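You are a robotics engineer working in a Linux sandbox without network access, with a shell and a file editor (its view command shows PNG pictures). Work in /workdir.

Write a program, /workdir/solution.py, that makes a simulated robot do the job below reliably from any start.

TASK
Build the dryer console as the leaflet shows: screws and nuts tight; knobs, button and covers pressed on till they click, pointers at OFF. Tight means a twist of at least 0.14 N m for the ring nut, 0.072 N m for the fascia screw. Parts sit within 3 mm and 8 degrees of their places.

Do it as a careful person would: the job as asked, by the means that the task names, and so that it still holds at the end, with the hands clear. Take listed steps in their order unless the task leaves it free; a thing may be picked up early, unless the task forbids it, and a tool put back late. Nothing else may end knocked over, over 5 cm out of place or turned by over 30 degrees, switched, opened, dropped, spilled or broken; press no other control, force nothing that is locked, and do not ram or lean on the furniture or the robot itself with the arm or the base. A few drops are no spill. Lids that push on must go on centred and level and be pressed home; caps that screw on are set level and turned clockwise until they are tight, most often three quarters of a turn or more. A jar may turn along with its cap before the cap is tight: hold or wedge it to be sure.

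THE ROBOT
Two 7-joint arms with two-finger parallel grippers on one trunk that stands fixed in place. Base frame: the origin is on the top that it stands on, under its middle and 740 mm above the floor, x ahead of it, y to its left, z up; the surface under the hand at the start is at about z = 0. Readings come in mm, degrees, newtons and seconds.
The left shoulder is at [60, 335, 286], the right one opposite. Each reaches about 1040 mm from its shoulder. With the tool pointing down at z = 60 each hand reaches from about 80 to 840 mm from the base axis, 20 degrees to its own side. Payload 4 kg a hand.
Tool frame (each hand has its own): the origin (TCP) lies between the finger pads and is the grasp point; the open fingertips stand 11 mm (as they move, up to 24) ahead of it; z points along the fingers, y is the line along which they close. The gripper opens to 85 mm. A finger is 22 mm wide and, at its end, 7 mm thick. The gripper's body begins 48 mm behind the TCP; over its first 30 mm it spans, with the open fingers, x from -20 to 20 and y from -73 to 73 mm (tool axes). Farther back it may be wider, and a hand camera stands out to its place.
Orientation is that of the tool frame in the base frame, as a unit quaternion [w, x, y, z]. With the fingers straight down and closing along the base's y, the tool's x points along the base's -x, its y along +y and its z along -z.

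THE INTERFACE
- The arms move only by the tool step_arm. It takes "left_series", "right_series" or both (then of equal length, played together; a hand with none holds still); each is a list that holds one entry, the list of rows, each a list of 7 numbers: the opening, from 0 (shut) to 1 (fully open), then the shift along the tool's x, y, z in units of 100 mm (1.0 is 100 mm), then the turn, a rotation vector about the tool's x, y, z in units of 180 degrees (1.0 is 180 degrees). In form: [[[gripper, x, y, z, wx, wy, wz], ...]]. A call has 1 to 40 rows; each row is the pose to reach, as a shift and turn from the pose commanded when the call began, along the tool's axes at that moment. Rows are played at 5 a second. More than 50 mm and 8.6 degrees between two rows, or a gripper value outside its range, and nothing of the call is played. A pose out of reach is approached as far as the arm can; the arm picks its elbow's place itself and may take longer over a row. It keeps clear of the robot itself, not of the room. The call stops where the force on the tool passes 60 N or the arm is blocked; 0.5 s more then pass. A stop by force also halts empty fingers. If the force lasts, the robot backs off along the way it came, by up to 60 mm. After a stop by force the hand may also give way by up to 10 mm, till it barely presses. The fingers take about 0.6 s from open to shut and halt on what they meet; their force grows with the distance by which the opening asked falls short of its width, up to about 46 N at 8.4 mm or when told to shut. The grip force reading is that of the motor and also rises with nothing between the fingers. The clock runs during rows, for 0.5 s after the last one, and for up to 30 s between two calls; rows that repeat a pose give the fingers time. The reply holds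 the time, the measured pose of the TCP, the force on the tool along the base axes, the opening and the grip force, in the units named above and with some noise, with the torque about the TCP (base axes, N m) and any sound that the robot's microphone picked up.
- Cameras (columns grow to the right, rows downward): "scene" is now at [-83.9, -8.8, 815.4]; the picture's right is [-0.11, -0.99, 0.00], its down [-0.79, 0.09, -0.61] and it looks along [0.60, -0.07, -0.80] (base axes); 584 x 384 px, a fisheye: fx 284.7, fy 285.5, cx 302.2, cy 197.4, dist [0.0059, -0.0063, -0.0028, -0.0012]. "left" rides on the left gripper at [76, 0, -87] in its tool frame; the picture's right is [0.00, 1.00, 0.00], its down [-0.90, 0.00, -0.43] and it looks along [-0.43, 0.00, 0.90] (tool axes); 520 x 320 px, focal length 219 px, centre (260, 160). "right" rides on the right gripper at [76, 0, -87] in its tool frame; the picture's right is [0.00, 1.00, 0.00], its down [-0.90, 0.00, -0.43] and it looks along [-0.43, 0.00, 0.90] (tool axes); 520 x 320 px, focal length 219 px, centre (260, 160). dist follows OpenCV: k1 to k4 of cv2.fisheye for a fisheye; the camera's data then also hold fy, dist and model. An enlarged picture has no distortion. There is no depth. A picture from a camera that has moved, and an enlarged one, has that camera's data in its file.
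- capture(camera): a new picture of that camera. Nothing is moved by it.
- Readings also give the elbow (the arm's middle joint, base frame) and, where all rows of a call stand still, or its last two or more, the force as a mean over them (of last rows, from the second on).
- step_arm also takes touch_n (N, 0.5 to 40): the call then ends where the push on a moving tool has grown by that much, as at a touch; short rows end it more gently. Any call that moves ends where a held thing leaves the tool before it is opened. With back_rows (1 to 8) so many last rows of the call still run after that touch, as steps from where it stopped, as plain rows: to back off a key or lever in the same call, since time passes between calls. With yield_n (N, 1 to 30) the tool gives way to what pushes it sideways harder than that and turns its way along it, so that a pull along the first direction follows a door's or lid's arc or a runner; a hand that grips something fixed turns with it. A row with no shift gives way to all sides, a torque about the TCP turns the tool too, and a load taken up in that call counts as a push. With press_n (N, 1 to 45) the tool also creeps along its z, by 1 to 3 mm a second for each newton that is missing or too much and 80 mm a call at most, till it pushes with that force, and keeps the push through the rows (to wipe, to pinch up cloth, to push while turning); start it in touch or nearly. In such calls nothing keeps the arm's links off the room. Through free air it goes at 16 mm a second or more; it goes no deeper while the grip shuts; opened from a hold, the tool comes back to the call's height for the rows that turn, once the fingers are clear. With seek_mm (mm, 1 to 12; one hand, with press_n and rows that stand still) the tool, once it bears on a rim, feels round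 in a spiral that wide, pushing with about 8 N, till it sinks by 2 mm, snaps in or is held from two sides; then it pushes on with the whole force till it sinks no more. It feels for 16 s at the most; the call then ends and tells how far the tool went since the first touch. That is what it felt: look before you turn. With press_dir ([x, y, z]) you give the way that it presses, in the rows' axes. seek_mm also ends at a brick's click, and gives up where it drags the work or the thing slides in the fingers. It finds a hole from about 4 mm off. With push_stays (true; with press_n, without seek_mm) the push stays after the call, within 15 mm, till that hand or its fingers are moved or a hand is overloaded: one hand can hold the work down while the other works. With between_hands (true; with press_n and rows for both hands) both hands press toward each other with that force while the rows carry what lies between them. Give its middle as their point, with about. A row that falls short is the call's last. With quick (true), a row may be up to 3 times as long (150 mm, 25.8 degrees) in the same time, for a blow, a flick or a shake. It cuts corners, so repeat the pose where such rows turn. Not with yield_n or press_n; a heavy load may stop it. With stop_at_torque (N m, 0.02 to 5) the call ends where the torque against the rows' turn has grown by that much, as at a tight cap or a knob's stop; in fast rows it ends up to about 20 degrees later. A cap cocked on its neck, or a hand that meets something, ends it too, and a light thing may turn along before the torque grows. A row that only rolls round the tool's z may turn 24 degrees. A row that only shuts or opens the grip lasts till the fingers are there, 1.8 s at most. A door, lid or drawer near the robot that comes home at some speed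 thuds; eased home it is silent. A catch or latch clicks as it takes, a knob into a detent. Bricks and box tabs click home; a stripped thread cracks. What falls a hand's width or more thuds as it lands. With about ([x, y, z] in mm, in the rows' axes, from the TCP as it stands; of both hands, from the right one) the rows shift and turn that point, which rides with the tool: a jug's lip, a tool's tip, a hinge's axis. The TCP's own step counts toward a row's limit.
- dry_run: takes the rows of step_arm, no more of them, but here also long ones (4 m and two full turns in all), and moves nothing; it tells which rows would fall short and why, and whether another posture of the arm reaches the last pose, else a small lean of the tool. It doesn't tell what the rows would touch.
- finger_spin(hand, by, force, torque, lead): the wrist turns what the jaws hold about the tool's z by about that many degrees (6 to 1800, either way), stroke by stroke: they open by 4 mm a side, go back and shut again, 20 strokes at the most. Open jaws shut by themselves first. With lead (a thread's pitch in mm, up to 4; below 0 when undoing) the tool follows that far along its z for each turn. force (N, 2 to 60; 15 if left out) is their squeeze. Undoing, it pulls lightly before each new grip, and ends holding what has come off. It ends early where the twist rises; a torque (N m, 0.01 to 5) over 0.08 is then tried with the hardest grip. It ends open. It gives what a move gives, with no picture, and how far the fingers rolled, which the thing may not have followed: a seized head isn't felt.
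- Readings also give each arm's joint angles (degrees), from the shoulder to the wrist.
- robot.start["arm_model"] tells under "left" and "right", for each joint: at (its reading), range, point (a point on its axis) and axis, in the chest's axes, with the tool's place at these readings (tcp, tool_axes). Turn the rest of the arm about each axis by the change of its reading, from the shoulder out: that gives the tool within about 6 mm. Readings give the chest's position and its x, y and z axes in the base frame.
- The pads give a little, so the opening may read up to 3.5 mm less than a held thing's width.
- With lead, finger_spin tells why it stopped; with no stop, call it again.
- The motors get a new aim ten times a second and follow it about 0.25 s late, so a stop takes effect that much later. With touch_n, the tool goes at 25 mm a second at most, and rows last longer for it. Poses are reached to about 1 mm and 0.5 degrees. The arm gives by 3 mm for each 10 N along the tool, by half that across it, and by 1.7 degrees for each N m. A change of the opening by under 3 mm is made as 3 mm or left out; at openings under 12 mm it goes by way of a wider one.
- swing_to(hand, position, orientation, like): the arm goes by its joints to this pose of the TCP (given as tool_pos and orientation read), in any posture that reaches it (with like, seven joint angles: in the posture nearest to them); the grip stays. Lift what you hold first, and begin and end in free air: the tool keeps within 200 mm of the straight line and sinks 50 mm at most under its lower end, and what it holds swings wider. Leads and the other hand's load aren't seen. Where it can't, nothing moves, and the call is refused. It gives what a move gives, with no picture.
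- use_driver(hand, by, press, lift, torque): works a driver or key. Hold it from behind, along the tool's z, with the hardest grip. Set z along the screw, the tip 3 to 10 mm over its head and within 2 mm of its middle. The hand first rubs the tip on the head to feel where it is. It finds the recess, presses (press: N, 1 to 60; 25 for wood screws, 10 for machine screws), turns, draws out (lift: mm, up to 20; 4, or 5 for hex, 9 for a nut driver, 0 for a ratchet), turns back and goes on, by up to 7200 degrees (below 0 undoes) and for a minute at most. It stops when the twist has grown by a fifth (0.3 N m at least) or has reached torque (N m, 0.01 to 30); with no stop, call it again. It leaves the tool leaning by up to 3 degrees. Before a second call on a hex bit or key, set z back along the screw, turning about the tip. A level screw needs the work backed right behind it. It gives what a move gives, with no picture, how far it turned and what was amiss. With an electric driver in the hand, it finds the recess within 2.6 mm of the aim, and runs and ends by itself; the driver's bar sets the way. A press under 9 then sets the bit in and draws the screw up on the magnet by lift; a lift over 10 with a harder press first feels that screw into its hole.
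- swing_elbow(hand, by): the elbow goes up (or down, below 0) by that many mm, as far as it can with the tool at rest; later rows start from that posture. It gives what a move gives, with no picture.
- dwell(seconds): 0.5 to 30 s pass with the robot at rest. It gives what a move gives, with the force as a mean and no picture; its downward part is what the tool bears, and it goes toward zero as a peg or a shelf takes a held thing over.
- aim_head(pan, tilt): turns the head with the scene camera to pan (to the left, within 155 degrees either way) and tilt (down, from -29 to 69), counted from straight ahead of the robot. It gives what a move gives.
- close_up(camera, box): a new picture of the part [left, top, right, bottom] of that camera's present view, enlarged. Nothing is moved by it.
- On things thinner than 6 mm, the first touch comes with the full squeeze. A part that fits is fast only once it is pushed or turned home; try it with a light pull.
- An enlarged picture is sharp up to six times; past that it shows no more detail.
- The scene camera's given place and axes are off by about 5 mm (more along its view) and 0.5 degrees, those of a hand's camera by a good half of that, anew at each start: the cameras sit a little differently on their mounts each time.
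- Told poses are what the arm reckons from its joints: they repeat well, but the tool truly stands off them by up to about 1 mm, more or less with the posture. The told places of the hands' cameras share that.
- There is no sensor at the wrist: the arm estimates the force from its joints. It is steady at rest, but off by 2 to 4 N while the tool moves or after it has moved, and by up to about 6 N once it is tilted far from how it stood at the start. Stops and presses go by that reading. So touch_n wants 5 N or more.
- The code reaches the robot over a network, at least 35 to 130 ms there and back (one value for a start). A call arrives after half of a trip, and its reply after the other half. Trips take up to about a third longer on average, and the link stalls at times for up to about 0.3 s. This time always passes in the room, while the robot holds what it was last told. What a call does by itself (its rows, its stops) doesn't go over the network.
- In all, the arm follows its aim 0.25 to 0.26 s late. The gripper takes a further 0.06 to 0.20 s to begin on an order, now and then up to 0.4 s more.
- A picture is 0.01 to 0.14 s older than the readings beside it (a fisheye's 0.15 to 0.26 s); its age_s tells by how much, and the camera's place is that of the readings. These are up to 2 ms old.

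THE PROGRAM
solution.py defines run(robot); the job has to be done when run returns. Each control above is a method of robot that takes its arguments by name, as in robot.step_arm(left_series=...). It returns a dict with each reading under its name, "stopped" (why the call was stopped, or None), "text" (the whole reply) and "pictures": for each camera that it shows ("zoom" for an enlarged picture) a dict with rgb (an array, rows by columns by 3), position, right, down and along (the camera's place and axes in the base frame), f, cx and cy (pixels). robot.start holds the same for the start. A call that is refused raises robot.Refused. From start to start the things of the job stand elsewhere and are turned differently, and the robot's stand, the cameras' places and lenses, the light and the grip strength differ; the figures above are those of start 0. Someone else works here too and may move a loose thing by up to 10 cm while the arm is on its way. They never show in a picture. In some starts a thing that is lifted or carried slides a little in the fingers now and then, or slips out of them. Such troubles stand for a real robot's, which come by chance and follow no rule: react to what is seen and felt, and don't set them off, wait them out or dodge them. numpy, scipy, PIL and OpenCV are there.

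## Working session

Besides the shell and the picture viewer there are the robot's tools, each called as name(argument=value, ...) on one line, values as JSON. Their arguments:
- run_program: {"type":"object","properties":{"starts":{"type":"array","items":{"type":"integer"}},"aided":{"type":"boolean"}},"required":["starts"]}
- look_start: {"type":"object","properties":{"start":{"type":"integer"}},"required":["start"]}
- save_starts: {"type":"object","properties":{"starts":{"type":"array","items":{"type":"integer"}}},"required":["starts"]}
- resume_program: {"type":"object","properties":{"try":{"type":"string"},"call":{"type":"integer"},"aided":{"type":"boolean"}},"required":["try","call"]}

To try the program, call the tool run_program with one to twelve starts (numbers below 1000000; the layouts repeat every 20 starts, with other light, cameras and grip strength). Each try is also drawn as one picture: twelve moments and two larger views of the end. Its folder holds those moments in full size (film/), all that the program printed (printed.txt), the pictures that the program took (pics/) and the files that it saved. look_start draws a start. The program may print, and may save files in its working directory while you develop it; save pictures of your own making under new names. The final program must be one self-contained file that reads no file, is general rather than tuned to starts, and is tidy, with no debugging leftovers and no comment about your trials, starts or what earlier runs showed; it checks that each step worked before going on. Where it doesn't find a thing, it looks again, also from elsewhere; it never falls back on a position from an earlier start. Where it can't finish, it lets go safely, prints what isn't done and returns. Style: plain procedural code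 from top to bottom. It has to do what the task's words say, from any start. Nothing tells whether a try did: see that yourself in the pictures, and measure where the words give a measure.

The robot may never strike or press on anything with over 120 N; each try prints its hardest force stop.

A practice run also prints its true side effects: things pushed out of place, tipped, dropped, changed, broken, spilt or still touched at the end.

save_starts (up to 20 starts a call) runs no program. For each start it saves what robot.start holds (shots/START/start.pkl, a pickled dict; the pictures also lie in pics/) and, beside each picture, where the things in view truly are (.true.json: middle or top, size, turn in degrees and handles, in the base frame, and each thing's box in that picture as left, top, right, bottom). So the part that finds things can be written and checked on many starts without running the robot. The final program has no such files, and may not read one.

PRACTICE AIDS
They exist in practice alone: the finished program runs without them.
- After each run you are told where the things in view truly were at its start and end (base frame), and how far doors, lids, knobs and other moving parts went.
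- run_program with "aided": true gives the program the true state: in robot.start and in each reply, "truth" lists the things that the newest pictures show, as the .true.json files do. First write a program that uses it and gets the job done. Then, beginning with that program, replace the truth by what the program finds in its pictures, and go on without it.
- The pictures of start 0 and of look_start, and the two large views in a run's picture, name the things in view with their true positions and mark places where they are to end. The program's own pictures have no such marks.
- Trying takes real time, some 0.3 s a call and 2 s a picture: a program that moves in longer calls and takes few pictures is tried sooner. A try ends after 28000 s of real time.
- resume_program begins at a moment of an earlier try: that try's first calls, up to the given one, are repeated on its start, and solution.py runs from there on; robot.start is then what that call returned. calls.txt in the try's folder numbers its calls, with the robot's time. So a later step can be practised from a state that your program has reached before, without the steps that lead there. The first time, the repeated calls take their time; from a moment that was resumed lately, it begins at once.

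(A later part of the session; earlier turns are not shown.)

run_program(starts=[63,64,65,67,68,69,70,71,73,74,75,77])

```text
start 63: the program ran to its end; ended at 1167 s after 545 calls; force stops 0; side effects: none; picture: runs/041_start63/film.png
truly, at the start (base frame, mm): console housing middle [455.0, -302.0, 17.0], turned 88.0 degrees; timer switch middle [580.0, -703.0, 32.0], turned 89.0 degrees; heat switch middle [508.0, -702.0, 32.0], turned 89.0 degrees; signal switch middle [652.0, -704.0, 32.0], turned 89.0 degrees; buzzer middle [656.0, -619.0, 17.0], turned 89.0 degrees; time display middle [581.0, -618.0, 21.0], turned 89.0 degrees; start switch middle [512.0, -617.0, 26.0], turned 89.0 degrees; console fascia middle [589.0, -308.0, 19.0], turned 80.0 degrees; ring nut middle [682.0, 68.0, 8.0], turned 96.0 degrees; control knob middle [688.0, 12.0, 17.0], turned 96.0 degrees; ring nut middle [616.0, 61.0, 8.0], turned 96.0 degrees; control knob middle [622.0, 5.0, 17.0], turned 96.0 degrees; ring nut middle [551.0, 54.0, 8.0], turned 96.0 degrees; control knob middle [557.0, -2.0, 17.0], turned 96.0 degrees; start button middle [456.0, 45.0, 11.0], turned -177.0 degrees; fascia screw middle [424.0, 76.0, 8.0], turned -75.0 degrees
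truly, at the end (base frame, mm): console housing middle [453.0, -298.0, 17.0], turned 87.0 degrees; time display middle [455.0, -190.0, 22.0], turned 87.0 degrees; console fascia middle [452.0, -298.0, 36.0], turned 87.0 degrees; ring nut middle [449.0, -380.0, 42.0], turned 86.0 degrees; control knob middle [445.0, -453.0, 53.0], turned 88.0 degrees; ring nut middle [452.0, -307.0, 42.0], turned 39.0 degrees; control knob middle [449.0, -380.0, 53.0], turned 88.0 degrees; ring nut middle [445.0, -453.0, 42.0], turned 44.0 degrees; control knob middle [452.0, -307.0, 53.0], turned 88.0 degrees; start button middle [461.0, -130.0, 47.0], turned 137.0 degrees; fascia screw middle [443.0, -510.0, 35.0], turned -157.0 degrees; end cover middle [463.0, -87.0, 37.0], turned -91.0 degrees; knob tray middle [557.0, 58.0, 9.0], turned 96.0 degrees; console screwdriver middle [571.0, 118.0, 19.0], turned -174.0 degrees; teal towel middle [381.0, 276.0, 20.0], its own corners [[461.0, 290.0, 3.0], [353.0, 201.0, 4.0], [247.0, 305.0, 3.0], [449.0, 373.0, 5.0]], 31% lying open; fascia rest middle [589.0, -308.0, 8.0], turned 80.0 degrees
The console is built.

start 64: the program ran to its end; ended at 1201 s after 571 calls; force stops 0; side effects: none; picture: runs/041_start64/film.png
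truly, at the start (base frame, mm): console housing middle [470.0, -258.0, 17.0], turned 80.0 degrees; timer switch middle [590.0, -651.0, 32.0], turned 90.0 degrees; heat switch middle [518.0, -651.0, 32.0], turned 90.0 degrees; signal switch middle [662.0, -651.0, 32.0], turned 90.0 degrees; buzzer middle [664.0, -566.0, 17.0], turned 90.0 degrees; time display middle [589.0, -566.0, 21.0], turned 90.0 degrees; start switch middle [520.0, -566.0, 26.0], turned 90.0 degrees; console fascia middle [671.0, -253.0, 19.0], turned 98.0 degrees; ring nut middle [671.0, 91.0, 8.0], turned 88.0 degrees; control knob middle [669.0, 34.0, 17.0], turned 88.0 degrees; ring nut middle [605.0, 93.0, 8.0], turned 88.0 degrees; control knob middle [603.0, 36.0, 17.0], turned 88.0 degrees; ring nut middle [539.0, 96.0, 8.0], turned 88.0 degrees; control knob middle [537.0, 39.0, 17.0], turned 88.0 degrees; start button middle [472.0, 59.0, 11.0], turned -81.0 degrees; fascia screw middle [475.0, 95.0, 8.0], turned -60.0 degrees
truly, at the end (base frame, mm): console housing middle [467.0, -253.0, 17.0], turned 80.0 degrees; timer switch middle [436.0, -405.0, 33.0], turned 79.0 degrees; heat switch middle [449.0, -333.0, 33.0], turned 79.0 degrees; signal switch middle [463.0, -261.0, 33.0], turned 79.0 degrees; time display middle [483.0, -146.0, 22.0], turned 80.0 degrees; start switch middle [498.0, -88.0, 27.0], turned 79.0 degrees; console fascia middle [466.0, -252.0, 36.0], turned 80.0 degrees; control knob middle [452.0, -334.0, 53.0], turned 77.0 degrees; ring nut middle [466.0, -262.0, 42.0], turned 5.0 degrees; control knob middle [466.0, -262.0, 53.0], turned 78.0 degrees; start button middle [498.0, -88.0, 47.0], turned -136.0 degrees; end cover middle [505.0, -44.0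, 37.0], turned 80.0 degrees; knob tray middle [546.0, 98.0, 9.0], turned 88.0 degrees; console screwdriver middle [568.0, 156.0, 19.0], turned 178.0 degrees; teal towel middle [371.0, 315.0, 20.0], its own corners [[450.0, 333.0, 3.0], [346.0, 240.0, 4.0], [236.0, 339.0, 3.0], [434.0, 415.0, 5.0]], 31% lying open; fascia rest middle [671.0, -253.0, 8.0], turned 98.0 degrees
fascia screw: it isn't where it was; trying again
The console is built.

start 65: the program ran to its end; ended at 1223 s after 626 calls; force stops 0; side effects: none; picture: runs/041_start65/film.png
truly, at the start (base frame, mm): console housing middle [530.0, -213.0, 17.0], turned 85.0 degrees; timer switch middle [563.0, -616.0, 32.0], turned 88.0 degrees; heat switch middle [491.0, -614.0, 32.0], turned 88.0 degrees; signal switch middle [635.0, -618.0, 32.0], turned 88.0 degrees; buzzer middle [641.0, -533.0, 17.0], turned 88.0 degrees; time display middle [566.0, -531.0, 21.0], turned 88.0 degrees; start switch middle [497.0, -529.0, 26.0], turned 88.0 degrees; console fascia middle [652.0, -243.0, 19.0], turned 81.0 degrees; ring nut middle [704.0, 146.0, 8.0], turned 90.0 degrees; control knob middle [704.0, 89.0, 17.0], turned 90.0 degrees; ring nut middle [638.0, 145.0, 8.0], turned 90.0 degrees; control knob middle [638.0, 88.0, 17.0], turned 90.0 degrees; ring nut middle [572.0, 145.0, 8.0], turned 90.0 degrees; control knob middle [572.0, 88.0, 17.0], turned 90.0 degrees; start button middle [488.0, 153.0, 11.0], turned 59.0 degrees; fascia screw middle [477.0, 83.0, 8.0], turned 0.0 degrees
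truly, at the end (base frame, mm): console housing middle [525.0, -215.0, 17.0], turned 85.0 degrees; time display middle [531.0, -107.0, 22.0], turned 85.0 degrees; console fascia middle [524.0, -214.0, 36.0], turned 85.0 degrees; control knob middle [524.0, -224.0, 53.0], turned 84.0 degrees; control knob middle [511.0, -369.0, 53.0], turned 85.0 degrees; control knob middle [517.0, -296.0, 53.0], turned 84.0 degrees; start button middle [540.0, -48.0, 47.0], turned 83.0 degrees; fascia screw middle [544.0, -4.0, 35.0], turned 101.0 degrees; end cover middle [544.0, -4.0, 37.0], turned -95.0 degrees; knob tray middle [579.0, 148.0, 9.0], turned 90.0 degrees; teal towel middle [399.0, 363.0, 20.0], its own corners [[480.0, 375.0, 3.0], [369.0, 289.0, 4.0], [266.0, 396.0, 3.0], [469.0, 458.0, 5.0]], 31% lying open; console screwdriver middle [598.0, 206.0, 19.0], turned -180.0 degrees; fascia rest middle [652.0, -243.0, 8.0], turned 81.0 degrees; dryer console leaflet middle [262.0, -208.0, 133.0], turned 92.0 degrees
The console is built.

start 67: the program ran to its end; ended at 1220 s after 584 calls; force stops 0; side effects: none; picture: runs/041_start67/film.png
truly, at the start (base frame, mm): console housing middle [466.0, -126.0, 17.0], turned 87.0 degrees; timer switch middle [596.0, -512.0, 32.0], turned 93.0 degrees; heat switch middle [524.0, -516.0, 32.0], turned 93.0 degrees; signal switch middle [668.0, -508.0, 32.0], turned 93.0 degrees; buzzer middle [666.0, -423.0, 17.0], turned 93.0 degrees; time display middle [591.0, -427.0, 21.0], turned 93.0 degrees; start switch middle [522.0, -431.0, 26.0], turned 93.0 degrees; console fascia middle [613.0, -123.0, 19.0], turned 96.0 degrees; ring nut middle [640.0, 249.0, 8.0], turned 89.0 degrees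; control knob middle [639.0, 192.0, 17.0], turned 89.0 degrees; ring nut middle [574.0, 251.0, 8.0], turned 89.0 degrees; control knob middle [573.0, 194.0, 17.0], turned 89.0 degrees; ring nut middle [508.0, 252.0, 8.0], turned 89.0 degrees; control knob middle [507.0, 195.0, 17.0], turned 89.0 degrees; start button middle [434.0, 259.0, 11.0], turned 94.0 degrees; fascia screw middle [436.0, 204.0, 8.0], turned -132.0 degrees
truly, at the end (base frame, mm): console housing middle [462.0, -124.0, 17.0], turned 87.0 degrees; signal switch middle [459.0, -133.0, 33.0], turned 87.0 degrees; time display middle [465.0, -16.0, 22.0], turned 87.0 degrees; console fascia middle [463.0, -123.0, 36.0], turned 87.0 degrees; control knob middle [458.0, -206.0, 53.0], turned 87.0 degrees; ring nut middle [462.0, -133.0, 42.0], turned 90.0 degrees; control knob middle [454.0, -279.0, 53.0], turned 87.0 degrees; control knob middle [462.0, -133.0, 53.0], turned 88.0 degrees; start button middle [471.0, 43.0, 47.0], turned 137.0 degrees; end cover middle [473.0, 88.0, 37.0], turned 87.0 degrees; end cover middle [451.0, -336.0, 37.0], turned 87.0 degrees; knob tray middle [515.0, 255.0, 9.0], turned 89.0 degrees; console screwdriver middle [536.0, 313.0, 19.0], turned 179.0 degrees; fascia rest middle [613.0, -123.0, 8.0], turned 96.0 degrees; teal towel middle [313.0, 446.0, 20.0], its own corners [[391.0, 468.0, 3.0], [292.0, 369.0, 4.0], [176.0, 463.0, 3.0], [371.0, 549.0, 5.0]], 31% lying open; dryer console leaflet middle [246.0, -168.0, 133.0], turned 93.0 degrees
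start button: the fingers came down on something; trying again
control knob: it isn't where it was; trying again
The console is built.

start 68: the program ran to its end; ended at 1191 s after 578 calls; force stops 0; side effects: none; picture: runs/041_start68/film.png
truly, at the start (base frame, mm): console housing middle [498.0, -133.0, 17.0], turned 91.0 degrees; timer switch middle [594.0, -521.0, 32.0], turned 93.0 degrees; heat switch middle [522.0, -524.0, 32.0], turned 93.0 degrees; signal switch middle [666.0, -518.0, 32.0], turned 93.0 degrees; buzzer middle [665.0, -433.0, 17.0], turned 93.0 degrees; time display middle [590.0, -436.0, 21.0], turned 93.0 degrees; start switch middle [521.0, -439.0, 26.0], turned 93.0 degrees; console fascia middle [644.0, -132.0, 19.0], turned 92.0 degrees; ring nut middle [617.0, 260.0, 8.0], turned 95.0 degrees; control knob middle [622.0, 203.0, 17.0], turned 95.0 degrees; ring nut middle [551.0, 255.0, 8.0], turned 95.0 degrees; control knob middle [556.0, 198.0, 17.0], turned 95.0 degrees; ring nut middle [485.0, 249.0, 8.0], turned 95.0 degrees; control knob middle [490.0, 192.0, 17.0], turned 95.0 degrees; start button middle [378.0, 166.0, 11.0], turned 108.0 degrees; fascia screw middle [383.0, 98.0, 4.0], turned 50.0 degrees
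truly, at the end (base frame, mm): console housing middle [495.0, -137.0, 17.0], turned 91.0 degrees; timer switch middle [494.0, -292.0, 33.0], turned 90.0 degrees; heat switch middle [494.0, -219.0, 33.0], turned 89.0 degrees; signal switch middle [493.0, -146.0, 33.0], turned 89.0 degrees; time display middle [491.0, -29.0, 22.0], turned 91.0 degrees; start switch middle [494.0, 31.0, 27.0], turned 91.0 degrees; console fascia middle [495.0, -136.0, 36.0], turned 91.0 degrees; ring nut middle [497.0, -292.0, 42.0], turned 69.0 degrees; control knob middle [496.0, -219.0, 53.0], turned 92.0 degrees; ring nut middle [497.0, -219.0, 42.0], turned 89.0 degrees; control knob middle [497.0, -292.0, 53.0], turned 90.0 degrees; ring nut middle [496.0, -146.0, 42.0], turned 118.0 degrees; control knob middle [496.0, -146.0, 53.0], turned 91.0 degrees; start button middle [494.0, 31.0, 47.0], turned 2.0 degrees; fascia screw middle [498.0, -349.0, 35.0], turned -93.0 degrees; end cover middle [493.0, 75.0, 37.0], turned 91.0 degrees
fascia screw: it isn't where it was; trying again
The console is built.

start 69: the program ran to its end; ended at 1270 s after 675 calls; force stops 0; side effects: none; picture: runs/041_start69/film.png
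truly, at the start (base frame, mm): console housing middle [464.0, -285.0, 17.0], turned 93.0 degrees; timer switch middle [598.0, -672.0, 32.0], turned 92.0 degrees; heat switch middle [526.0, -674.0, 32.0], turned 92.0 degrees; signal switch middle [670.0, -670.0, 32.0], turned 92.0 degrees; buzzer middle [670.0, -585.0, 17.0], turned 92.0 degrees; time display middle [595.0, -588.0, 21.0], turned 92.0 degrees; start switch middle [526.0, -589.0, 26.0], turned 92.0 degrees; console fascia middle [631.0, -241.0, 19.0], turned 96.0 degrees; ring nut middle [650.0, 96.0, 8.0], turned 92.0 degrees; control knob middle [652.0, 39.0, 17.0], turned 92.0 degrees; ring nut middle [584.0, 93.0, 8.0], turned 92.0 degrees; control knob middle [586.0, 36.0, 17.0], turned 92.0 degrees; ring nut middle [518.0, 91.0, 8.0], turned 92.0 degrees; control knob middle [520.0, 34.0, 17.0], turned 92.0 degrees; start button middle [404.0, 18.0, 11.0], turned 97.0 degrees; fascia screw middle [259.0, -34.0, 4.0], turned -76.0 degrees
truly, at the end (base frame, mm): console housing middle [462.0, -283.0, 17.0], turned 93.0 degrees; timer switch middle [466.0, -438.0, 33.0], turned 93.0 degrees; heat switch middle [463.0, -365.0, 33.0], turned 92.0 degrees; signal switch middle [460.0, -292.0, 33.0], turned 91.0 degrees; time display middle [454.0, -176.0, 22.0], turned 93.0 degrees; start switch middle [455.0, -115.0, 27.0], turned 93.0 degrees; console fascia middle [461.0, -283.0, 36.0], turned 93.0 degrees; control knob middle [466.0, -365.0, 53.0], turned 94.0 degrees; control knob middle [463.0, -292.0, 53.0], turned 93.0 degrees; ring nut middle [463.0, -292.0, 42.0], turned 41.0 degrees; control knob middle [469.0, -438.0, 53.0], turned 90.0 degrees; start button middle [455.0, -115.0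, 47.0], turned -21.0 degrees; end cover middle [453.0, -71.0, 37.0], turned 93.0 degrees; knob tray middle [525.0, 94.0, 9.0], turned 92.0 degrees; console screwdriver middle [543.0, 153.0, 19.0], turned -178.0 degrees; fascia rest middle [631.0, -241.0, 8.0], turned 96.0 degrees
fascia screw: it isn't where it was; trying again
fascia screw: it isn't where it was; trying again
The console is built.

start 70: the program ran to its end; ended at 1173 s after 559 calls; force stops 0; side effects: none; picture: runs/041_start70/film.png
truly, at the start (base frame, mm): console housing middle [468.0, -112.0, 17.0], turned 97.0 degrees; timer switch middle [636.0, -495.0, 32.0], turned 95.0 degrees; heat switch middle [564.0, -502.0, 32.0], turned 95.0 degrees; signal switch middle [707.0, -488.0, 32.0], turned 95.0 degrees; buzzer middle [702.0, -403.0, 17.0], turned 95.0 degrees; time display middle [628.0, -410.0, 21.0], turned 95.0 degrees; start switch middle [559.0, -417.0, 26.0], turned 95.0 degrees; console fascia middle [663.0, -100.0, 19.0], turned 86.0 degrees; ring nut middle [636.0, 259.0, 8.0], turned 95.0 degrees; control knob middle [641.0, 202.0, 17.0], turned 95.0 degrees; ring nut middle [571.0, 253.0, 8.0], turned 95.0 degrees; control knob middle [575.0, 196.0, 17.0], turned 95.0 degrees; ring nut middle [505.0, 248.0, 8.0], turned 95.0 degrees; control knob middle [510.0, 191.0, 17.0], turned 95.0 degrees; start button middle [395.0, 227.0, 11.0], turned 106.0 degrees; end cover middle [478.0, -507.0, 15.0], turned 95.0 degrees
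truly, at the end (base frame, mm): console housing middle [465.0, -110.0, 17.0], turned 97.0 degrees; time display middle [450.0, -4.0, 22.0], turned 97.0 degrees; console fascia middle [465.0, -109.0, 36.0], turned 96.0 degrees; ring nut middle [466.0, -119.0, 42.0], turned 105.0 degrees; control knob middle [483.0, -264.0, 53.0], turned 97.0 degrees; ring nut middle [475.0, -192.0, 42.0], turned 107.0 degrees; control knob middle [475.0, -192.0, 53.0], turned 97.0 degrees; ring nut middle [483.0, -264.0, 42.0], turned 79.0 degrees; control knob middle [466.0, -119.0, 53.0], turned 97.0 degrees; start button middle [447.0, 56.0, 47.0], turned 127.0 degrees; end cover middle [441.0, 100.0, 37.0], turned 96.0 degrees; end cover middle [489.0, -321.0, 37.0], turned 96.0 degrees; knob tray middle [511.0, 252.0, 9.0], turned 95.0 degrees; console screwdriver middle [526.0, 311.0, 19.0], turned -175.0 degrees; teal towel middle [318.0, 450.0, 20.0], its own corners [[395.0, 475.0, 3.0], [300.0, 373.0, 4.0], [181.0, 462.0, 3.0], [372.0, 555.0, 5.0]], 31% lying open; dryer console leaflet middle [255.0, -119.0, 133.0], turned 105.0 degrees
The console is built.

start 71: the program ran to its end; ended at 1168 s after 542 calls; force stops 0; side effects: none; picture: runs/041_start71/film.png
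truly, at the start (base frame, mm): console housing middle [469.0, -152.0, 17.0], turned 97.0 degrees; timer switch middle [596.0, -550.0, 32.0], turned 92.0 degrees; heat switch middle [524.0, -553.0, 32.0], turned 92.0 degrees; signal switch middle [667.0, -547.0, 32.0], turned 92.0 degrees; buzzer middle [667.0, -462.0, 17.0], turned 92.0 degrees; time display middle [592.0, -465.0, 21.0], turned 92.0 degrees; start switch middle [524.0, -467.0, 26.0], turned 92.0 degrees; console fascia middle [615.0, -139.0, 19.0], turned 85.0 degrees; ring nut middle [646.0, 200.0, 8.0], turned 89.0 degrees; control knob middle [645.0, 143.0, 17.0], turned 89.0 degrees; ring nut middle [580.0, 201.0, 8.0], turned 89.0 degrees; control knob middle [579.0, 144.0, 17.0], turned 89.0 degrees; ring nut middle [514.0, 201.0, 8.0], turned 89.0 degrees; control knob middle [513.0, 144.0, 17.0], turned 89.0 degrees; start button middle [442.0, 150.0, 11.0], turned 3.0 degrees; end cover middle [438.0, -553.0, 15.0], turned 92.0 degrees
truly, at the end (base frame, mm): console housing middle [465.0, -151.0, 17.0], turned 96.0 degrees; time display middle [450.0, -44.0, 22.0], turned 96.0 degrees; console fascia middle [464.0, -151.0, 36.0], turned 96.0 degrees; ring nut middle [481.0, -306.0, 42.0], turned 88.0 degrees; control knob middle [482.0, -306.0, 53.0], turned 96.0 degrees; ring nut middle [474.0, -233.0, 42.0], turned 102.0 degrees; control knob middle [474.0, -233.0, 53.0], turned 95.0 degrees; ring nut middle [466.0, -160.0, 42.0], turned 19.0 degrees; control knob middle [466.0, -160.0, 53.0], turned 96.0 degrees; start button middle [448.0, 15.0, 47.0], turned 53.0 degrees; fascia screw middle [443.0, 59.0, 35.0], turned 116.0 degrees; end cover middle [488.0, -362.0, 37.0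], turned 96.0 degrees; end cover middle [443.0, 59.0, 37.0], turned 96.0 degrees; knob tray middle [521.0, 204.0, 9.0], turned 89.0 degrees; console screwdriver middle [542.0, 262.0, 19.0], turned 179.0 degrees; fascia rest middle [615.0, -139.0, 8.0], turned 85.0 degrees
The console is built.

start 73: the program ran to its end; ended at 1192 s after 572 calls; force stops 0; side effects: none; picture: runs/041_start73/film.png
truly, at the start (base frame, mm): console housing middle [530.0, -250.0, 17.0], turned 88.0 degrees; timer switch middle [645.0, -651.0, 32.0], turned 92.0 degrees; heat switch middle [573.0, -653.0, 32.0], turned 92.0 degrees; signal switch middle [717.0, -649.0, 32.0], turned 92.0 degrees; buzzer middle [717.0, -564.0, 17.0], turned 92.0 degrees; time display middle [642.0, -566.0, 21.0], turned 92.0 degrees; start switch middle [574.0, -568.0, 26.0], turned 92.0 degrees; console fascia middle [665.0, -247.0, 19.0], turned 86.0 degrees; ring nut middle [671.0, 100.0, 8.0], turned 92.0 degrees; control knob middle [673.0, 43.0, 17.0], turned 92.0 degrees; ring nut middle [605.0, 98.0, 8.0], turned 92.0 degrees; control knob middle [607.0, 41.0, 17.0], turned 92.0 degrees; ring nut middle [539.0, 96.0, 8.0], turned 92.0 degrees; control knob middle [541.0, 39.0, 17.0], turned 92.0 degrees; start button middle [465.0, 109.0, 11.0], turned -112.0 degrees; end cover middle [487.0, -653.0, 15.0], turned 92.0 degrees
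truly, at the end (base frame, mm): console housing middle [522.0, -249.0, 17.0], turned 87.0 degrees; time display middle [524.0, -141.0, 22.0], turned 87.0 degrees; console fascia middle [521.0, -248.0, 36.0], turned 87.0 degrees; ring nut middle [513.0, -404.0, 42.0], turned 69.0 degrees; control knob middle [517.0, -331.0, 53.0], turned 86.0 degrees; ring nut middle [517.0, -331.0, 42.0], turned 44.0 degrees; control knob middle [513.0, -404.0, 53.0], turned 87.0 degrees; ring nut middle [521.0, -258.0, 42.0], turned 33.0 degrees; control knob middle [521.0, -258.0, 53.0], turned 85.0 degrees; start button middle [531.0, -82.0, 47.0], turned -84.0 degrees; fascia screw middle [533.0, -37.0, 35.0], turned 45.0 degrees; end cover middle [533.0, -37.0, 37.0], turned 87.0 degrees; fascia screw middle [510.0, -461.0, 35.0], turned -129.0 degrees; knob tray middle [546.0, 99.0, 9.0], turned 92.0 degrees; console screwdriver middle [564.0, 158.0, 19.0], turned -178.0 degrees; fascia rest middle [665.0, -247.0, 8.0], turned 86.0 degrees
heat switch: it isn't where it was; trying again
fascia: it slipped from the fingers; trying again
The console is built.

start 74: the program ran to its end; ended at 1236 s after 579 calls; force stops 0; side effects: none; picture: runs/041_start74/film.png
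truly, at the start (base frame, mm): console housing middle [505.0, -261.0, 17.0], turned 96.0 degrees; timer switch middle [647.0, -658.0, 32.0], turned 95.0 degrees; heat switch middle [575.0, -665.0, 32.0], turned 95.0 degrees; signal switch middle [719.0, -652.0, 32.0], turned 95.0 degrees; buzzer middle [714.0, -567.0, 17.0], turned 95.0 degrees; time display middle [639.0, -573.0, 21.0], turned 95.0 degrees; start switch middle [571.0, -580.0, 26.0], turned 95.0 degrees; console fascia middle [652.0, -258.0, 19.0], turned 102.0 degrees; control knob middle [590.0, 72.0, 17.0], turned 102.0 degrees; ring nut middle [513.0, 113.0, 8.0], turned 102.0 degrees; control knob middle [525.0, 57.0, 17.0], turned 102.0 degrees; ring nut middle [449.0, 99.0, 8.0], turned 102.0 degrees; control knob middle [461.0, 43.0, 17.0], turned 102.0 degrees; start button middle [373.0, 8.0, 11.0], turned -163.0 degrees; fascia screw middle [397.0, -39.0, 4.0], turned -170.0 degrees; end cover middle [490.0, -669.0, 15.0], turned 95.0 degrees
truly, at the end (base frame, mm): console housing middle [504.0, -259.0, 17.0], turned 96.0 degrees; timer switch middle [516.0, -413.0, 33.0], turned 95.0 degrees; heat switch middle [509.0, -340.0, 33.0], turned 95.0 degrees; signal switch middle [502.0, -268.0, 33.0], turned 94.0 degrees; time display middle [490.0, -151.0, 22.0], turned 96.0 degrees; start switch middle [487.0, -91.0, 27.0], turned 96.0 degrees; console fascia middle [503.0, -258.0, 36.0], turned 96.0 degrees; ring nut middle [519.0, -413.0, 42.0], turned 53.0 degrees; control knob middle [505.0, -268.0, 53.0], turned 92.0 degrees; ring nut middle [505.0, -267.0, 42.0], turned 56.0 degrees; control knob middle [519.0, -413.0, 53.0], turned 95.0 degrees; ring nut middle [512.0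, -340.0, 42.0], turned 49.0 degrees; control knob middle [512.0, -340.0, 53.0], turned 95.0 degrees; start button middle [487.0, -91.0, 47.0], turned 97.0 degrees; fascia screw middle [483.0, -48.0, 35.0], turned 115.0 degrees; end cover middle [483.0, -48.0, 37.0], turned 96.0 degrees
fascia screw: it slipped from the fingers; trying again
The console is built.

start 75: the program ran to its end; ended at 1235 s after 601 calls; force stops 0; side effects: none; picture: runs/041_start75/film.png
truly, at the start (base frame, mm): console housing middle [474.0, -169.0, 17.0], turned 87.0 degrees; timer switch middle [609.0, -561.0, 32.0], turned 91.0 degrees; heat switch middle [537.0, -562.0, 32.0], turned 91.0 degrees; signal switch middle [681.0, -559.0, 32.0], turned 91.0 degrees; buzzer middle [682.0, -474.0, 17.0], turned 91.0 degrees; time display middle [607.0, -476.0, 21.0], turned 91.0 degrees; start switch middle [538.0, -477.0, 26.0], turned 91.0 degrees; console fascia middle [609.0, -188.0, 19.0], turned 90.0 degrees; ring nut middle [667.0, 179.0, 8.0], turned 87.0 degrees; control knob middle [664.0, 122.0, 17.0], turned 87.0 degrees; ring nut middle [601.0, 182.0, 8.0], turned 87.0 degrees; control knob middle [598.0, 126.0, 17.0], turned 87.0 degrees; ring nut middle [535.0, 186.0, 8.0], turned 87.0 degrees; control knob middle [532.0, 129.0, 17.0], turned 87.0 degrees; start button middle [413.0, 218.0, 11.0], turned 121.0 degrees; fascia screw middle [474.0, 181.0, 8.0], turned -147.0 degrees
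truly, at the end (base frame, mm): console housing middle [470.0, -172.0, 17.0], turned 86.0 degrees; time display middle [474.0, -64.0, 22.0], turned 86.0 degrees; console fascia middle [470.0, -171.0, 36.0], turned 86.0 degrees; ring nut middle [460.0, -326.0, 42.0], turned 53.0 degrees; control knob middle [460.0, -326.0, 53.0], turned 85.0 degrees; ring nut middle [465.0, -253.0, 42.0], turned 51.0 degrees; control knob middle [465.0, -254.0, 53.0], turned 91.0 degrees; ring nut middle [470.0, -181.0, 42.0], turned 22.0 degrees; control knob middle [470.0, -181.0, 53.0], turned 87.0 degrees; start button middle [482.0, -4.0, 47.0], turned 178.0 degrees; fascia screw middle [456.0, -383.0, 35.0], turned -102.0 degrees; end cover middle [485.0, 40.0, 37.0], turned 86.0 degrees; knob tray middle [542.0, 189.0, 9.0], turned 87.0 degrees; console screwdriver middle [565.0, 245.0, 19.0], turned 177.0 degrees; teal towel middle [360.0, 407.0, 20.0], its own corners [[438.0, 426.0, 3.0], [336.0, 331.0, 4.0], [223.0, 428.0, 3.0], [421.0, 508.0, 5.0]], 31% lying open; fascia rest middle [609.0, -188.0, 8.0], turned 90.0 degrees
The console is built.

start 77: the program ran to its end; ended at 1708 s after 945 calls; force stops 0; side effects: none; picture: runs/041_start77/film.png
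truly, at the start (base frame, mm): console housing middle [471.0, -171.0, 17.0], turned 91.0 degrees; timer switch middle [592.0, -562.0, 32.0], turned 90.0 degrees; heat switch middle [520.0, -562.0, 32.0], turned 90.0 degrees; signal switch middle [664.0, -562.0, 32.0], turned 90.0 degrees; buzzer middle [667.0, -477.0, 17.0], turned 90.0 degrees; time display middle [592.0, -477.0, 21.0], turned 90.0 degrees; start switch middle [523.0, -477.0, 26.0], turned 90.0 degrees; console fascia middle [681.0, -169.0, 19.0], turned 86.0 degrees; ring nut middle [684.0, 189.0, 8.0], turned 84.0 degrees; control knob middle [678.0, 132.0, 17.0], turned 84.0 degrees; ring nut middle [618.0, 195.0, 8.0], turned 84.0 degrees; control knob middle [613.0, 139.0, 17.0], turned 84.0 degrees; ring nut middle [553.0, 202.0, 8.0], turned 84.0 degrees; control knob middle [547.0, 145.0, 17.0], turned 84.0 degrees; start button middle [483.0, 180.0, 11.0], turned 55.0 degrees; end cover middle [434.0, -559.0, 15.0], turned 90.0 degrees
truly, at the end (base frame, mm): console housing middle [378.0, -530.0, 24.0], turned 89.0 degrees; signal switch middle [372.0, -539.0, 39.0], turned 88.0 degrees; time display middle [376.0, -422.0, 28.0], turned 89.0 degrees; console fascia middle [374.0, -529.0, 42.0], turned 89.0 degrees; ring nut middle [372.0, -612.0, 49.0], turned 58.0 degrees; control knob middle [369.0, -685.0, 59.0], turned 92.0 degrees; ring nut middle [371.0, -685.0, 49.0], turned 70.0 degrees; control knob middle [661.0, -654.0, 17.0], turned -156.0 degrees; ring nut middle [374.0, -539.0, 49.0], turned 99.0 degrees; control knob middle [370.0, -612.0, 61.0], turned 98.0 degrees; start button middle [377.0, -363.0, 53.0], turned 66.0 degrees; fascia screw middle [371.0, -742.0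, 41.0], turned -12.0 degrees; end cover middle [547.0, -595.0, 15.0], turned 81.0 degrees; fascia screw middle [380.0, -318.0, 41.0], turned 61.0 degrees; end cover middle [480.0, -494.0, 15.0], turned 84.0 degrees; switch tray middle [575.0, -534.0, 6.0], turned 89.0 degrees
timer switch: it isn't where it was; trying again
control knob: it hasn't clicked on; trying again
control knob: it slipped from the fingers; trying again
control knob: it slipped from the fingers; trying again
control knob: it slipped from the fingers; trying again
control knob: it slipped from the fingers; trying again
control knob: it slipped from the fingers; trying again
control knob: it slipped from the fingers; trying again
control knob: it slipped from the fingers; trying again
control knob: it can't be lined up; trying again
control knob: it isn't where it was; trying again
control knob: it can't be lined up; trying again
Stopped: the control knob can't be fitted. Not fitted: 2 control knob, 2 end cover.
```

```bash
cd /workdir; grep -n "== step\|MISHAP" runs/041_start77/log.txt; cat tools/ll.sh
```

```text
36:== step 0 timer switch call 53 t=69.2
42:!! MISHAP it isn't where it was
83:== step 0 timer switch call 86 t=133.8
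84:== step 1 heat switch call 86 t=133.8
109:== step 2 signal switch call 101 t=161.4
135:== step 3 buzzer call 116 t=191.1
159:== step 4 time display call 132 t=223.2
201:== step 5 start switch call 165 t=258.9
225:== step 6 fascia call 180 t=277.8
257:== step 7 fascia screw call 204 t=308.8
313:== step 8 fascia screw call 248 t=451.6
373:== step 9 ring nut call 294 t=600.7
446:== step 10 ring nut call 341 t=744.8
518:== step 11 ring nut call 388 t=894.7
564:== step 12 start button call 420 t=1024.5
598:== step 13 control knob call 445 t=1055.6
669:== step 14 control knob call 493 t=1123.3
747:!! MISHAP it hasn't clicked on
771:!! MISHAP it slipped from the fingers
795:!! MISHAP it slipped from the fingers
821:!! MISHAP it slipped from the fingers
850:!! MISHAP it slipped from the fingers
885:!! MISHAP it slipped from the fingers
919:!! MISHAP it slipped from the fingers
954:!! MISHAP it slipped from the fingers
1008:!! MISHAP it can't be lined up
1016:!! MISHAP it isn't where it was
1118:!! MISHAP it can't be lined up
#!/bin/bash
# ll.sh run first last [width]: compact log by line numbers
sed -n "$2,$3p" /workdir/runs/$1/log.txt | sed -E "s/ rt=[0-9]+//; s/ j \[[^]]*\] / /; s/ t=[0-9.]+//; s/step_arm//; s/\{'touch_n': 7\}//; s/stops so far.*//; s/stopped in row [0-9]* \([a-z]* hand\)://; s/the force on the tool changed.*/touch/; s/ +/ /g; s/fascia screw/screw/; s/<(bring|install)//; s/SURVEY (p[0-9]+) \{[^}]*\}/SURVEY \1/; s/ d \[[^]]*\]//" | grep -v "back_off\|<overview" | cut -c1-${4:-140}
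```

View /workdir/runs/041_start77/film.png

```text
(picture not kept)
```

```bash
cd /workdir && tools/ll.sh 041_start77 669 800 190
```

```text
== step 14 control knob call 493
 plan left w 43.9 lean 0 hand [613. 139. 40. 114. 0. 0.] target [134. 0. 38. 0. 0. 0.] 0.5s
494 travel<approach l 11 [612.4, 138.9, 84.6] F [-0.8, 0.7, -0.2] w 44.1 0.0 
 fit v097 control knob q=0.80 [613.2 139.4 3.9 0.2 -0.2 84. ] 
 plan left w 43.9 lean 0 hand [613. 139. 40. 113. 0. 0.] target [134. 0. 38. 0. 0. 0.] 0.5s
496 take l 1 [613.8, 140.7, 57.5] F [1.3, -0.4, -0.9] w 44.1 0.0 
497 feel_down<take l 1 [612.1, 139.1, 39.3] F [0.7, -0.4, -0.2] w 44.1 0.1 
498 take l 1 [612.1, 139.1, 39.5] F [0.5, -0.4, 0.2] w 31.2 44.2 
499 travel<travel r 6 [469.1, -431.5, 240.1] F [0.9, -1.7, 1.0] w 50.3 0.1 
500 travel<line_up l 8 [466.4, -32.8, 97.1] F [0.4, -0.3, -1.1] w 31.2 43.8 
 fit v098 control knob q=0.67 [466.5 -31.6 60.3 -0. -0.4 90.5] 
 fit v098 control knob q=0.62 [466.7 -31.9 60.9 0.7 -0.7 90.5] W
 fit v098 housing q=0.71 [ 466.7 -165.5 -0.1 -0.4 -0.4 90.3] 
502 feel_down<line_up l 1 [466.1, -31.1, 80.3] F [1.0, -0.1, -0.3] w 31.2 44.1 
 fit v099 control knob q=0.66 [466.2 -30.2 43.4 -0.6 -0.6 90.5] 
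 fit v099 control knob q=0.66 [466.3 -30.3 43.5 -0.5 -0.6 90.5] W
 fit v099 housing q=0.67 [ 466.3 -165.7 -2. -0.3 -0.4 90.3] 
504 lower l 1 [465.4, -32.9, 75.4] F [-0.1, 0.9, 0.4] w 31.2 43.6 
505 feel_down<lower l 1 [466.2, -32.9, 73.7] F [0.1, 0.6, 5.5] w 31.2 44.3 
506 ease_off<release l 1 [466.2, -32.9, 73.7] F [0.8, 0.2, 3.3] w 31.2 43.6 
507 release l 3 [465.3, -32.3, 71.8] F [0.2, -0.2, 1.0] w 39.4 0.1 
508 release l 2 [466.1, -32.0, 116.9] F [0.6, 0.0, -0.5] w 39.4 0.0 
 fit v100 housing q=0.64 [ 466.5 -165.5 -2. 0.3 0.2 90.3] 
 fit v100 control knob q=0.64 [466. -31.4 36.2 0.2 0. 90.3] 
 fit v100 control knob q=0.64 [466.5 -31.9 36.7 -1.2 -0.4 90.3] W
 plan right w 43.9 lean 0 hand [466. -31. 72. 240. 0. 0.] target [-82. 0. 40. 0. 0. 0.] 0.4s
510 travel<travel l 12 [470.2, 398.3, 240.1] F [0.6, -0.4, -0.9] w 39.4 0.1 
511 travel<approach r 12 [466.8, -30.9, 117.7] F [-0.7, -0.2, 0.4] w 44.5 0.0 
 fit v101 housing q=0.57 [ 466.2 -166.2 -0.2 0.3 0.1 90.3] 
 fit v101 control knob q=0.52 [465.9 -32.8 38. 0.2 -0. 90.3] 
 fit v101 control knob q=0.45 [465.7 -33.2 38.2 -0.9 2.9 90.3] W
 tumbled v101 control knob [466. -31. 51.] q=0.57 [466. -33. 52.] tilt 0 col 1.00
 plan right w 43.9 lean 0 hand [466. -33. 74. 241. 0. 0.] target [-82. 0. 40. 0. 0. 0.] 0.4s
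513 take r 1 [466.4, -33.0, 91.8] F [0.7, -0.3, 2.6] w 44.5 0.1 
514 feel_down<take r 1 [464.7, -32.9, 73.0] F [0.7, 1.5, 0.6] w 44.5 0.1 
515 take r 1 [465.7, -32.6, 74.5] F [1.1, -0.6, 3.3] w 31.2 43.3 
516 take r 1 [465.7, -32.6, 74.5] F [1.1, -0.6, 3.5] w 31.2 43.1 
517 travel<line_up r 7 [467.9, -248.9, 119.8] F [1.9, -0.7, 2.1] w 31.2 43.4 
 fit v102 control knob q=0.67 [ 467.3 -249.4 83.1 0.4 -0.2 90.7] 
 fit v102 control knob q=0.56 [ 467.3 -249.4 83.6 -0.4 2.6 90.7] W
 fit v102 housing q=0.66 [ 467.2 -165.3 0.1 -0. 0. 90.5] 
519 feel_down<line_up r 1 [468.7, -245.9, 101.1] F [0.9, -1.1, 1.5] w 31.2 43.3 
 fit v103 control knob q=0.71 [ 468.1 -246.7 64.2 0.5 -0.2 90.7] 
 fit v103 control knob q=0.70 [ 468.2 -246.6 64.4 0.5 -0. 90.7] W
 fit v103 housing q=0.61 [ 465.9 -165.1 0.7 -0. -0. 91.1] 
521 lower r 1 [467.8, -246.6, 101.4] F [1.5, -1.2, 0.0] w 31.2 43.4 
522 feel_down<lower r 1 [467.7, -246.3, 87.0] F [1.7, 0.4, 1.9] w 31.2 43.6 STOP touch
523 lower r 1 [467.4, -246.3, 89.3] F [1.6, 0.2, -0.6] w 31.2 42.9 
524 lower r 1 [469.6, -245.5, 89.7] F [0.3, 1.5, 0.7] w 31.2 42.8 
525 feel_down<lower r 1 [469.3, -245.8, 88.2] F [-1.0, -1.3, 0.2] w 31.2 43.1 STOP touch
526 lower r 1 [469.3, -245.6, 90.5] F [-0.5, -1.2, -0.1] w 31.2 42.7 
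527 lower r 1 [466.5, -246.2, 90.6] F [2.8, -0.6, -1.4] w 31.2 43.5 
528 feel_down<lower r 1 [467.2, -246.6, 86.7] F [3.0, -1.1, -0.4] w 31.2 43.2 STOP touch
529 lower r 1 [465.9, -245.7, 88.5] F [2.3, 0.8, -0.9] w 31.2 43.4 
530 lower r 1 [468.4, -245.2, 89.9] F [0.3, -0.3, -0.4] w 31.2 43.3 
531 feel_down<lower r 1 [468.7, -245.6, 87.3] F [1.8, 0.9, 0.6] w 30.8 42.2 STOP touch
532 release r 3 [468.6, -245.6, 87.3] F [1.9, 1.0, 0.8] w 38.6 0.1 
533 release r 2 [468.2, -245.4, 132.8] F [1.6, -1.2, -0.4] w 38.6 0.0 
 fit v104 housing q=0.73 [ 466.8 -165.3 0.8 -0.7 -0.6 90.5] 
 fit v104 control knob q=0.54 [ 468. -246.7 43.4 -0.8 -0.5 90.5] 
 fit v104 control knob q=0.59 [ 467.6 -247.4 41.3 1.1 0.2 90.5] W
 tumbled v104 control knob [ 467. -247. 58.] q=0.61 [ 468. -248. 56.] tilt 2 col 1.00
535 travel<hand_over r 9 [467.1, -246.2, 117.9] F [1.4, 0.6, 2.4] w 0.0 35.8 
536 push_home<press r 2 [465.9, -247.6, 100.7] F [1.4, -0.9, 2.5] w 0.0 35.6 
537 feel_down<push_home r 1 [466.9, -246.8, 91.1] F [-0.7, 0.2, 2.1] w 0.0 34.0 STOP touch
538 push_home<press r 2 [467.0, -246.9, 90.9] F [-1.1, 1.4, 7.4] w 0.0 33.9 
539 push_home<press r 2 [466.9, -246.7, 90.8] F [-1.9, -0.9, 11.6] w 0.0 34.2 
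540 push_home<press r 2 [467.0, -246.8, 90.6] F [-3.5, 0.8, 15.9] w 0.0 34.2 
541 push_home<press r 2 [467.0, -246.7, 90.6] F [-4.8, -1.6, 22.4] w 0.0 34.1 
542 push_home<press r 2 [467.0, -246.8, 90.5] F [-6.3, 0.2, 26.7] w 0.0 33.8 
543 push_home<press r 2 [467.0, -246.7, 90.3] F [-6.5, -0.8, 30.5] w 0.0 34.1 
544 push_home<press r 2 [467.1, -247.1, 89.3] F [-8.8, -3.0, 35.7] w 0.0 33.7 heard:snap
545 push_home<press r 6 [466.3, -247.2, 103.2] F [1.2, -0.1, 1.1] w 0.0 35.3 
546 press r 1 [466.4, -247.6, 126.3] F [0.7, 1.2, -0.8] w 50.3 0.1 
 fit v105 housing q=0.62 [ 467.5 -165.5 -0.2 -0.1 -0.2 90.4] 
 fit v105 control knob q=0.60 [ 467.7 -247.5 39.5 -0.1 -0.1 90.4] 
 fit v105 control knob q=0.59 [ 467.4 -247.6 38.7 -0.4 -0. 90.4] W
 tumbled v105 control knob [ 467. -247. 55.] q=0.65 [ 467. -248. 52.] tilt 2 col 1.00
!! MISHAP it hasn't clicked on
 plan right w 43.9 lean 0 hand [ 468. -248. 75. 206. 0. -0.] target [-82. 0. 40. 0. 0. 0.] 0.4s
548 travel<approach r 4 [467.5, -247.4, 119.6] F [2.1, 2.0, 0.5] w 44.5 0.0 
 fit v106 housing q=0.63 [ 467.4 -165.5 -0.2 -0.2 -0.3 90.4] 
 fit v106 control knob q=0.59 [ 467.5 -247.6 39.3 -0. -0.3 101.3] 
 fit v106 control knob q=0.58 [ 467.4 -247.6 38.9 -0.6 -0.6 101.3] W
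 tumbled v106 control knob [ 468. -248. 54.] q=0.66 [ 467. -248. 53.] tilt 1 col 1.00
 plan right w 43.9 lean 0 hand [ 467. -248. 74. 206. 0. 0.] target [-82. 0. 40. 0. 0. 0.] 0.5s
550 take r 1 [467.3, -247.5, 91.4] F [1.6, 1.4, 1.5] w 44.5 0.0 
551 feel_down<take r 1 [467.0, -247.7, 74.0] F [1.4, 0.6, 2.6] w 44.5 0.1 
552 take r 1 [467.4, -247.9, 74.3] F [2.1, -0.3, 2.7] w 30.8 43.4 
553 take r 1 [467.4, -247.9, 74.3] F [1.9, -0.3, 2.8] w 30.8 43.3 
554 travel<line_up r 2 [466.6, -247.9, 120.3] F [-1.1, 1.1, -10.6] w 31.2 44.0 
 fit v107 control knob q=0.64 [ 463.7 -249.1 83.7 4.5 9.3 90.6] 
 fit v107 control knob q=0.62 [ 464.1 -248.9 84.3 4.5 9.1 90.6] W
 fit v107 housing q=0.15 [ 464.4 -163.5 -0.8 0. 0. 90.1] 
 fit v107 housing q=0.20 [ 455.6 -152.1 0.5 0.2 0.2 93. ] W
 fit v108 control knob q=0.57 [ 463.4 -248.1 84.4 6. 11.8 90.1] 
 fit v108 control knob q=0.57 [ 463.4 -248.1 84.2 5.9 11.7 90.1] W
 fit v108 housing q=0.13 [ 465.8 -164.3 -1.1 0.4 0.3 90.6] 
 fit v108 housing q=0.18 [ 454.8 -163.9 -0.3 -0.1 -0.1 92.6] W
 SURVEY p07 [('control k', 547, 146, 0.67), ('control k', 467, -248, 0.6), ('post', 424, 211, 0.72), ('post', 419, 161, 0.64), ('ring nut', 608, -531, 0.46), ('end cover', 434, -515, 0.45), 
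563 travel<line_up r 7 [466.1, -247.7, 123.3] F [2.8, 0.1, 1.4] w 0.0 33.5 STOP the held thing left the tool; the commanded pose is now the measured one heard:thud
!! MISHAP it slipped from the fingers
 SURVEY p08 [('ring nut', 608, -531, 0.46), ('control k', 549, 149, 0.68), ('end cover', 435, -473, 0.67), ('end cover', 435, -556, 0.68), ('post', 421, 163, 0.71), ('post', 426, 213, 0.69),
 plan right w 43.9 lean 12 hand [ 478. -250. 84. 160. -4. -11.] target [-82. 0. 40. 0. 0. 0.] 0.9s
570 travel<approach r 7 [469.9, -246.3, 127.9] F [0.3, -1.4, 0.6] w 44.5 0.0 
 fit v109 housing q=0.63 [ 502.4 -172.7 -0.6 -0.2 -0. 74.8] 
 fit v109 control knob q=0.42 [ 481.6 -252.3 48.1 -0.2 0.4 84.6] 
 fit v109 control knob q=0.57 [ 481.4 -251.8 51.8 7.1 3.5 84.5] W
 tumbled v109 control knob [ 481. -252. 63.] q=0.63 [ 482. -252. 58.] tilt 8 col 1.00
 plan right w 43.9 lean 12 hand [ 481. -252. 79. 158. -2. -4.] target [-82. 0. 40. 0. 0. 0.] 0.9s
572 take r 2 [479.8, -251.6, 96.5] F [0.9, 0.7, 1.3] w 44.5 0.0 
573 feel_down<take r 1 [481.7, -251.5, 78.9] F [1.2, -1.4, 2.5] w 44.5 0.1 
574 take r 1 [481.4, -252.3, 79.2] F [-0.7, -3.4, 3.7] w 30.8 43.2 
575 take r 1 [481.4, -252.3, 79.2] F [-0.7, -3.4, 3.9] w 30.8 42.4 
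576 travel<line_up r 3 [477.0, -249.1, 119.4] F [-0.4, 1.3, -10.1] w 31.2 43.2 
 fit v110 control knob q=0.45 [ 482.3 -252.5 85.1 -1.4 0. 74.7] 
 fit v110 control knob q=0.47 [ 480.9 -251.4 82.5 -0.6 0.5 74.7] W
 fit v110 housing q=0.17 [ 503.5 -169.8 -0.1 0.1 0. 75. ] 
 fit v110 housing q=0.20 [ 502.7 -155.2 -0.1 -0. -0.1 75.4] W
 fit v111 control knob q=0.43 [ 483.1 -252.7 85.5 -1.2 -0.7 74.9] 
 fit v111 control knob q=0.41 [ 480.8 -251.2 82.3 0.9 0.3 74.9] W
 fit v111 housing q=0.10 [ 502.1 -173.4 0.3 0.1 0. 75.1] 
 fit v111 housing q=0.20 [ 504.3 -154.4 0.2 -0.5 -0.1 75.4] W
!! MISHAP it slipped from the fingers
 SURVEY p09 [('ring nut', 608, -531, 0.46), ('control k', 549, 149, 0.71), ('end cover', 435, -557, 0.67), ('end cover', 436, -473, 0.71), ('post', 421, 163, 0.73), ('post', 426, 212, 0.72),
 plan right w 43.9 lean 0 hand [ 455. -273. 83. 185. -0. -0.] target [-82. 0. 40. 0. 0. 0.] 0.4s
586 travel<approach r 7 [455.3, -272.6, 127.5] F [0.8, 0.9, 1.5] w 43.7 0.0 
 fit v112 housing q=0.48 [ 479.4 -193.6 1.3 0.2 0.1 71.8] 
```

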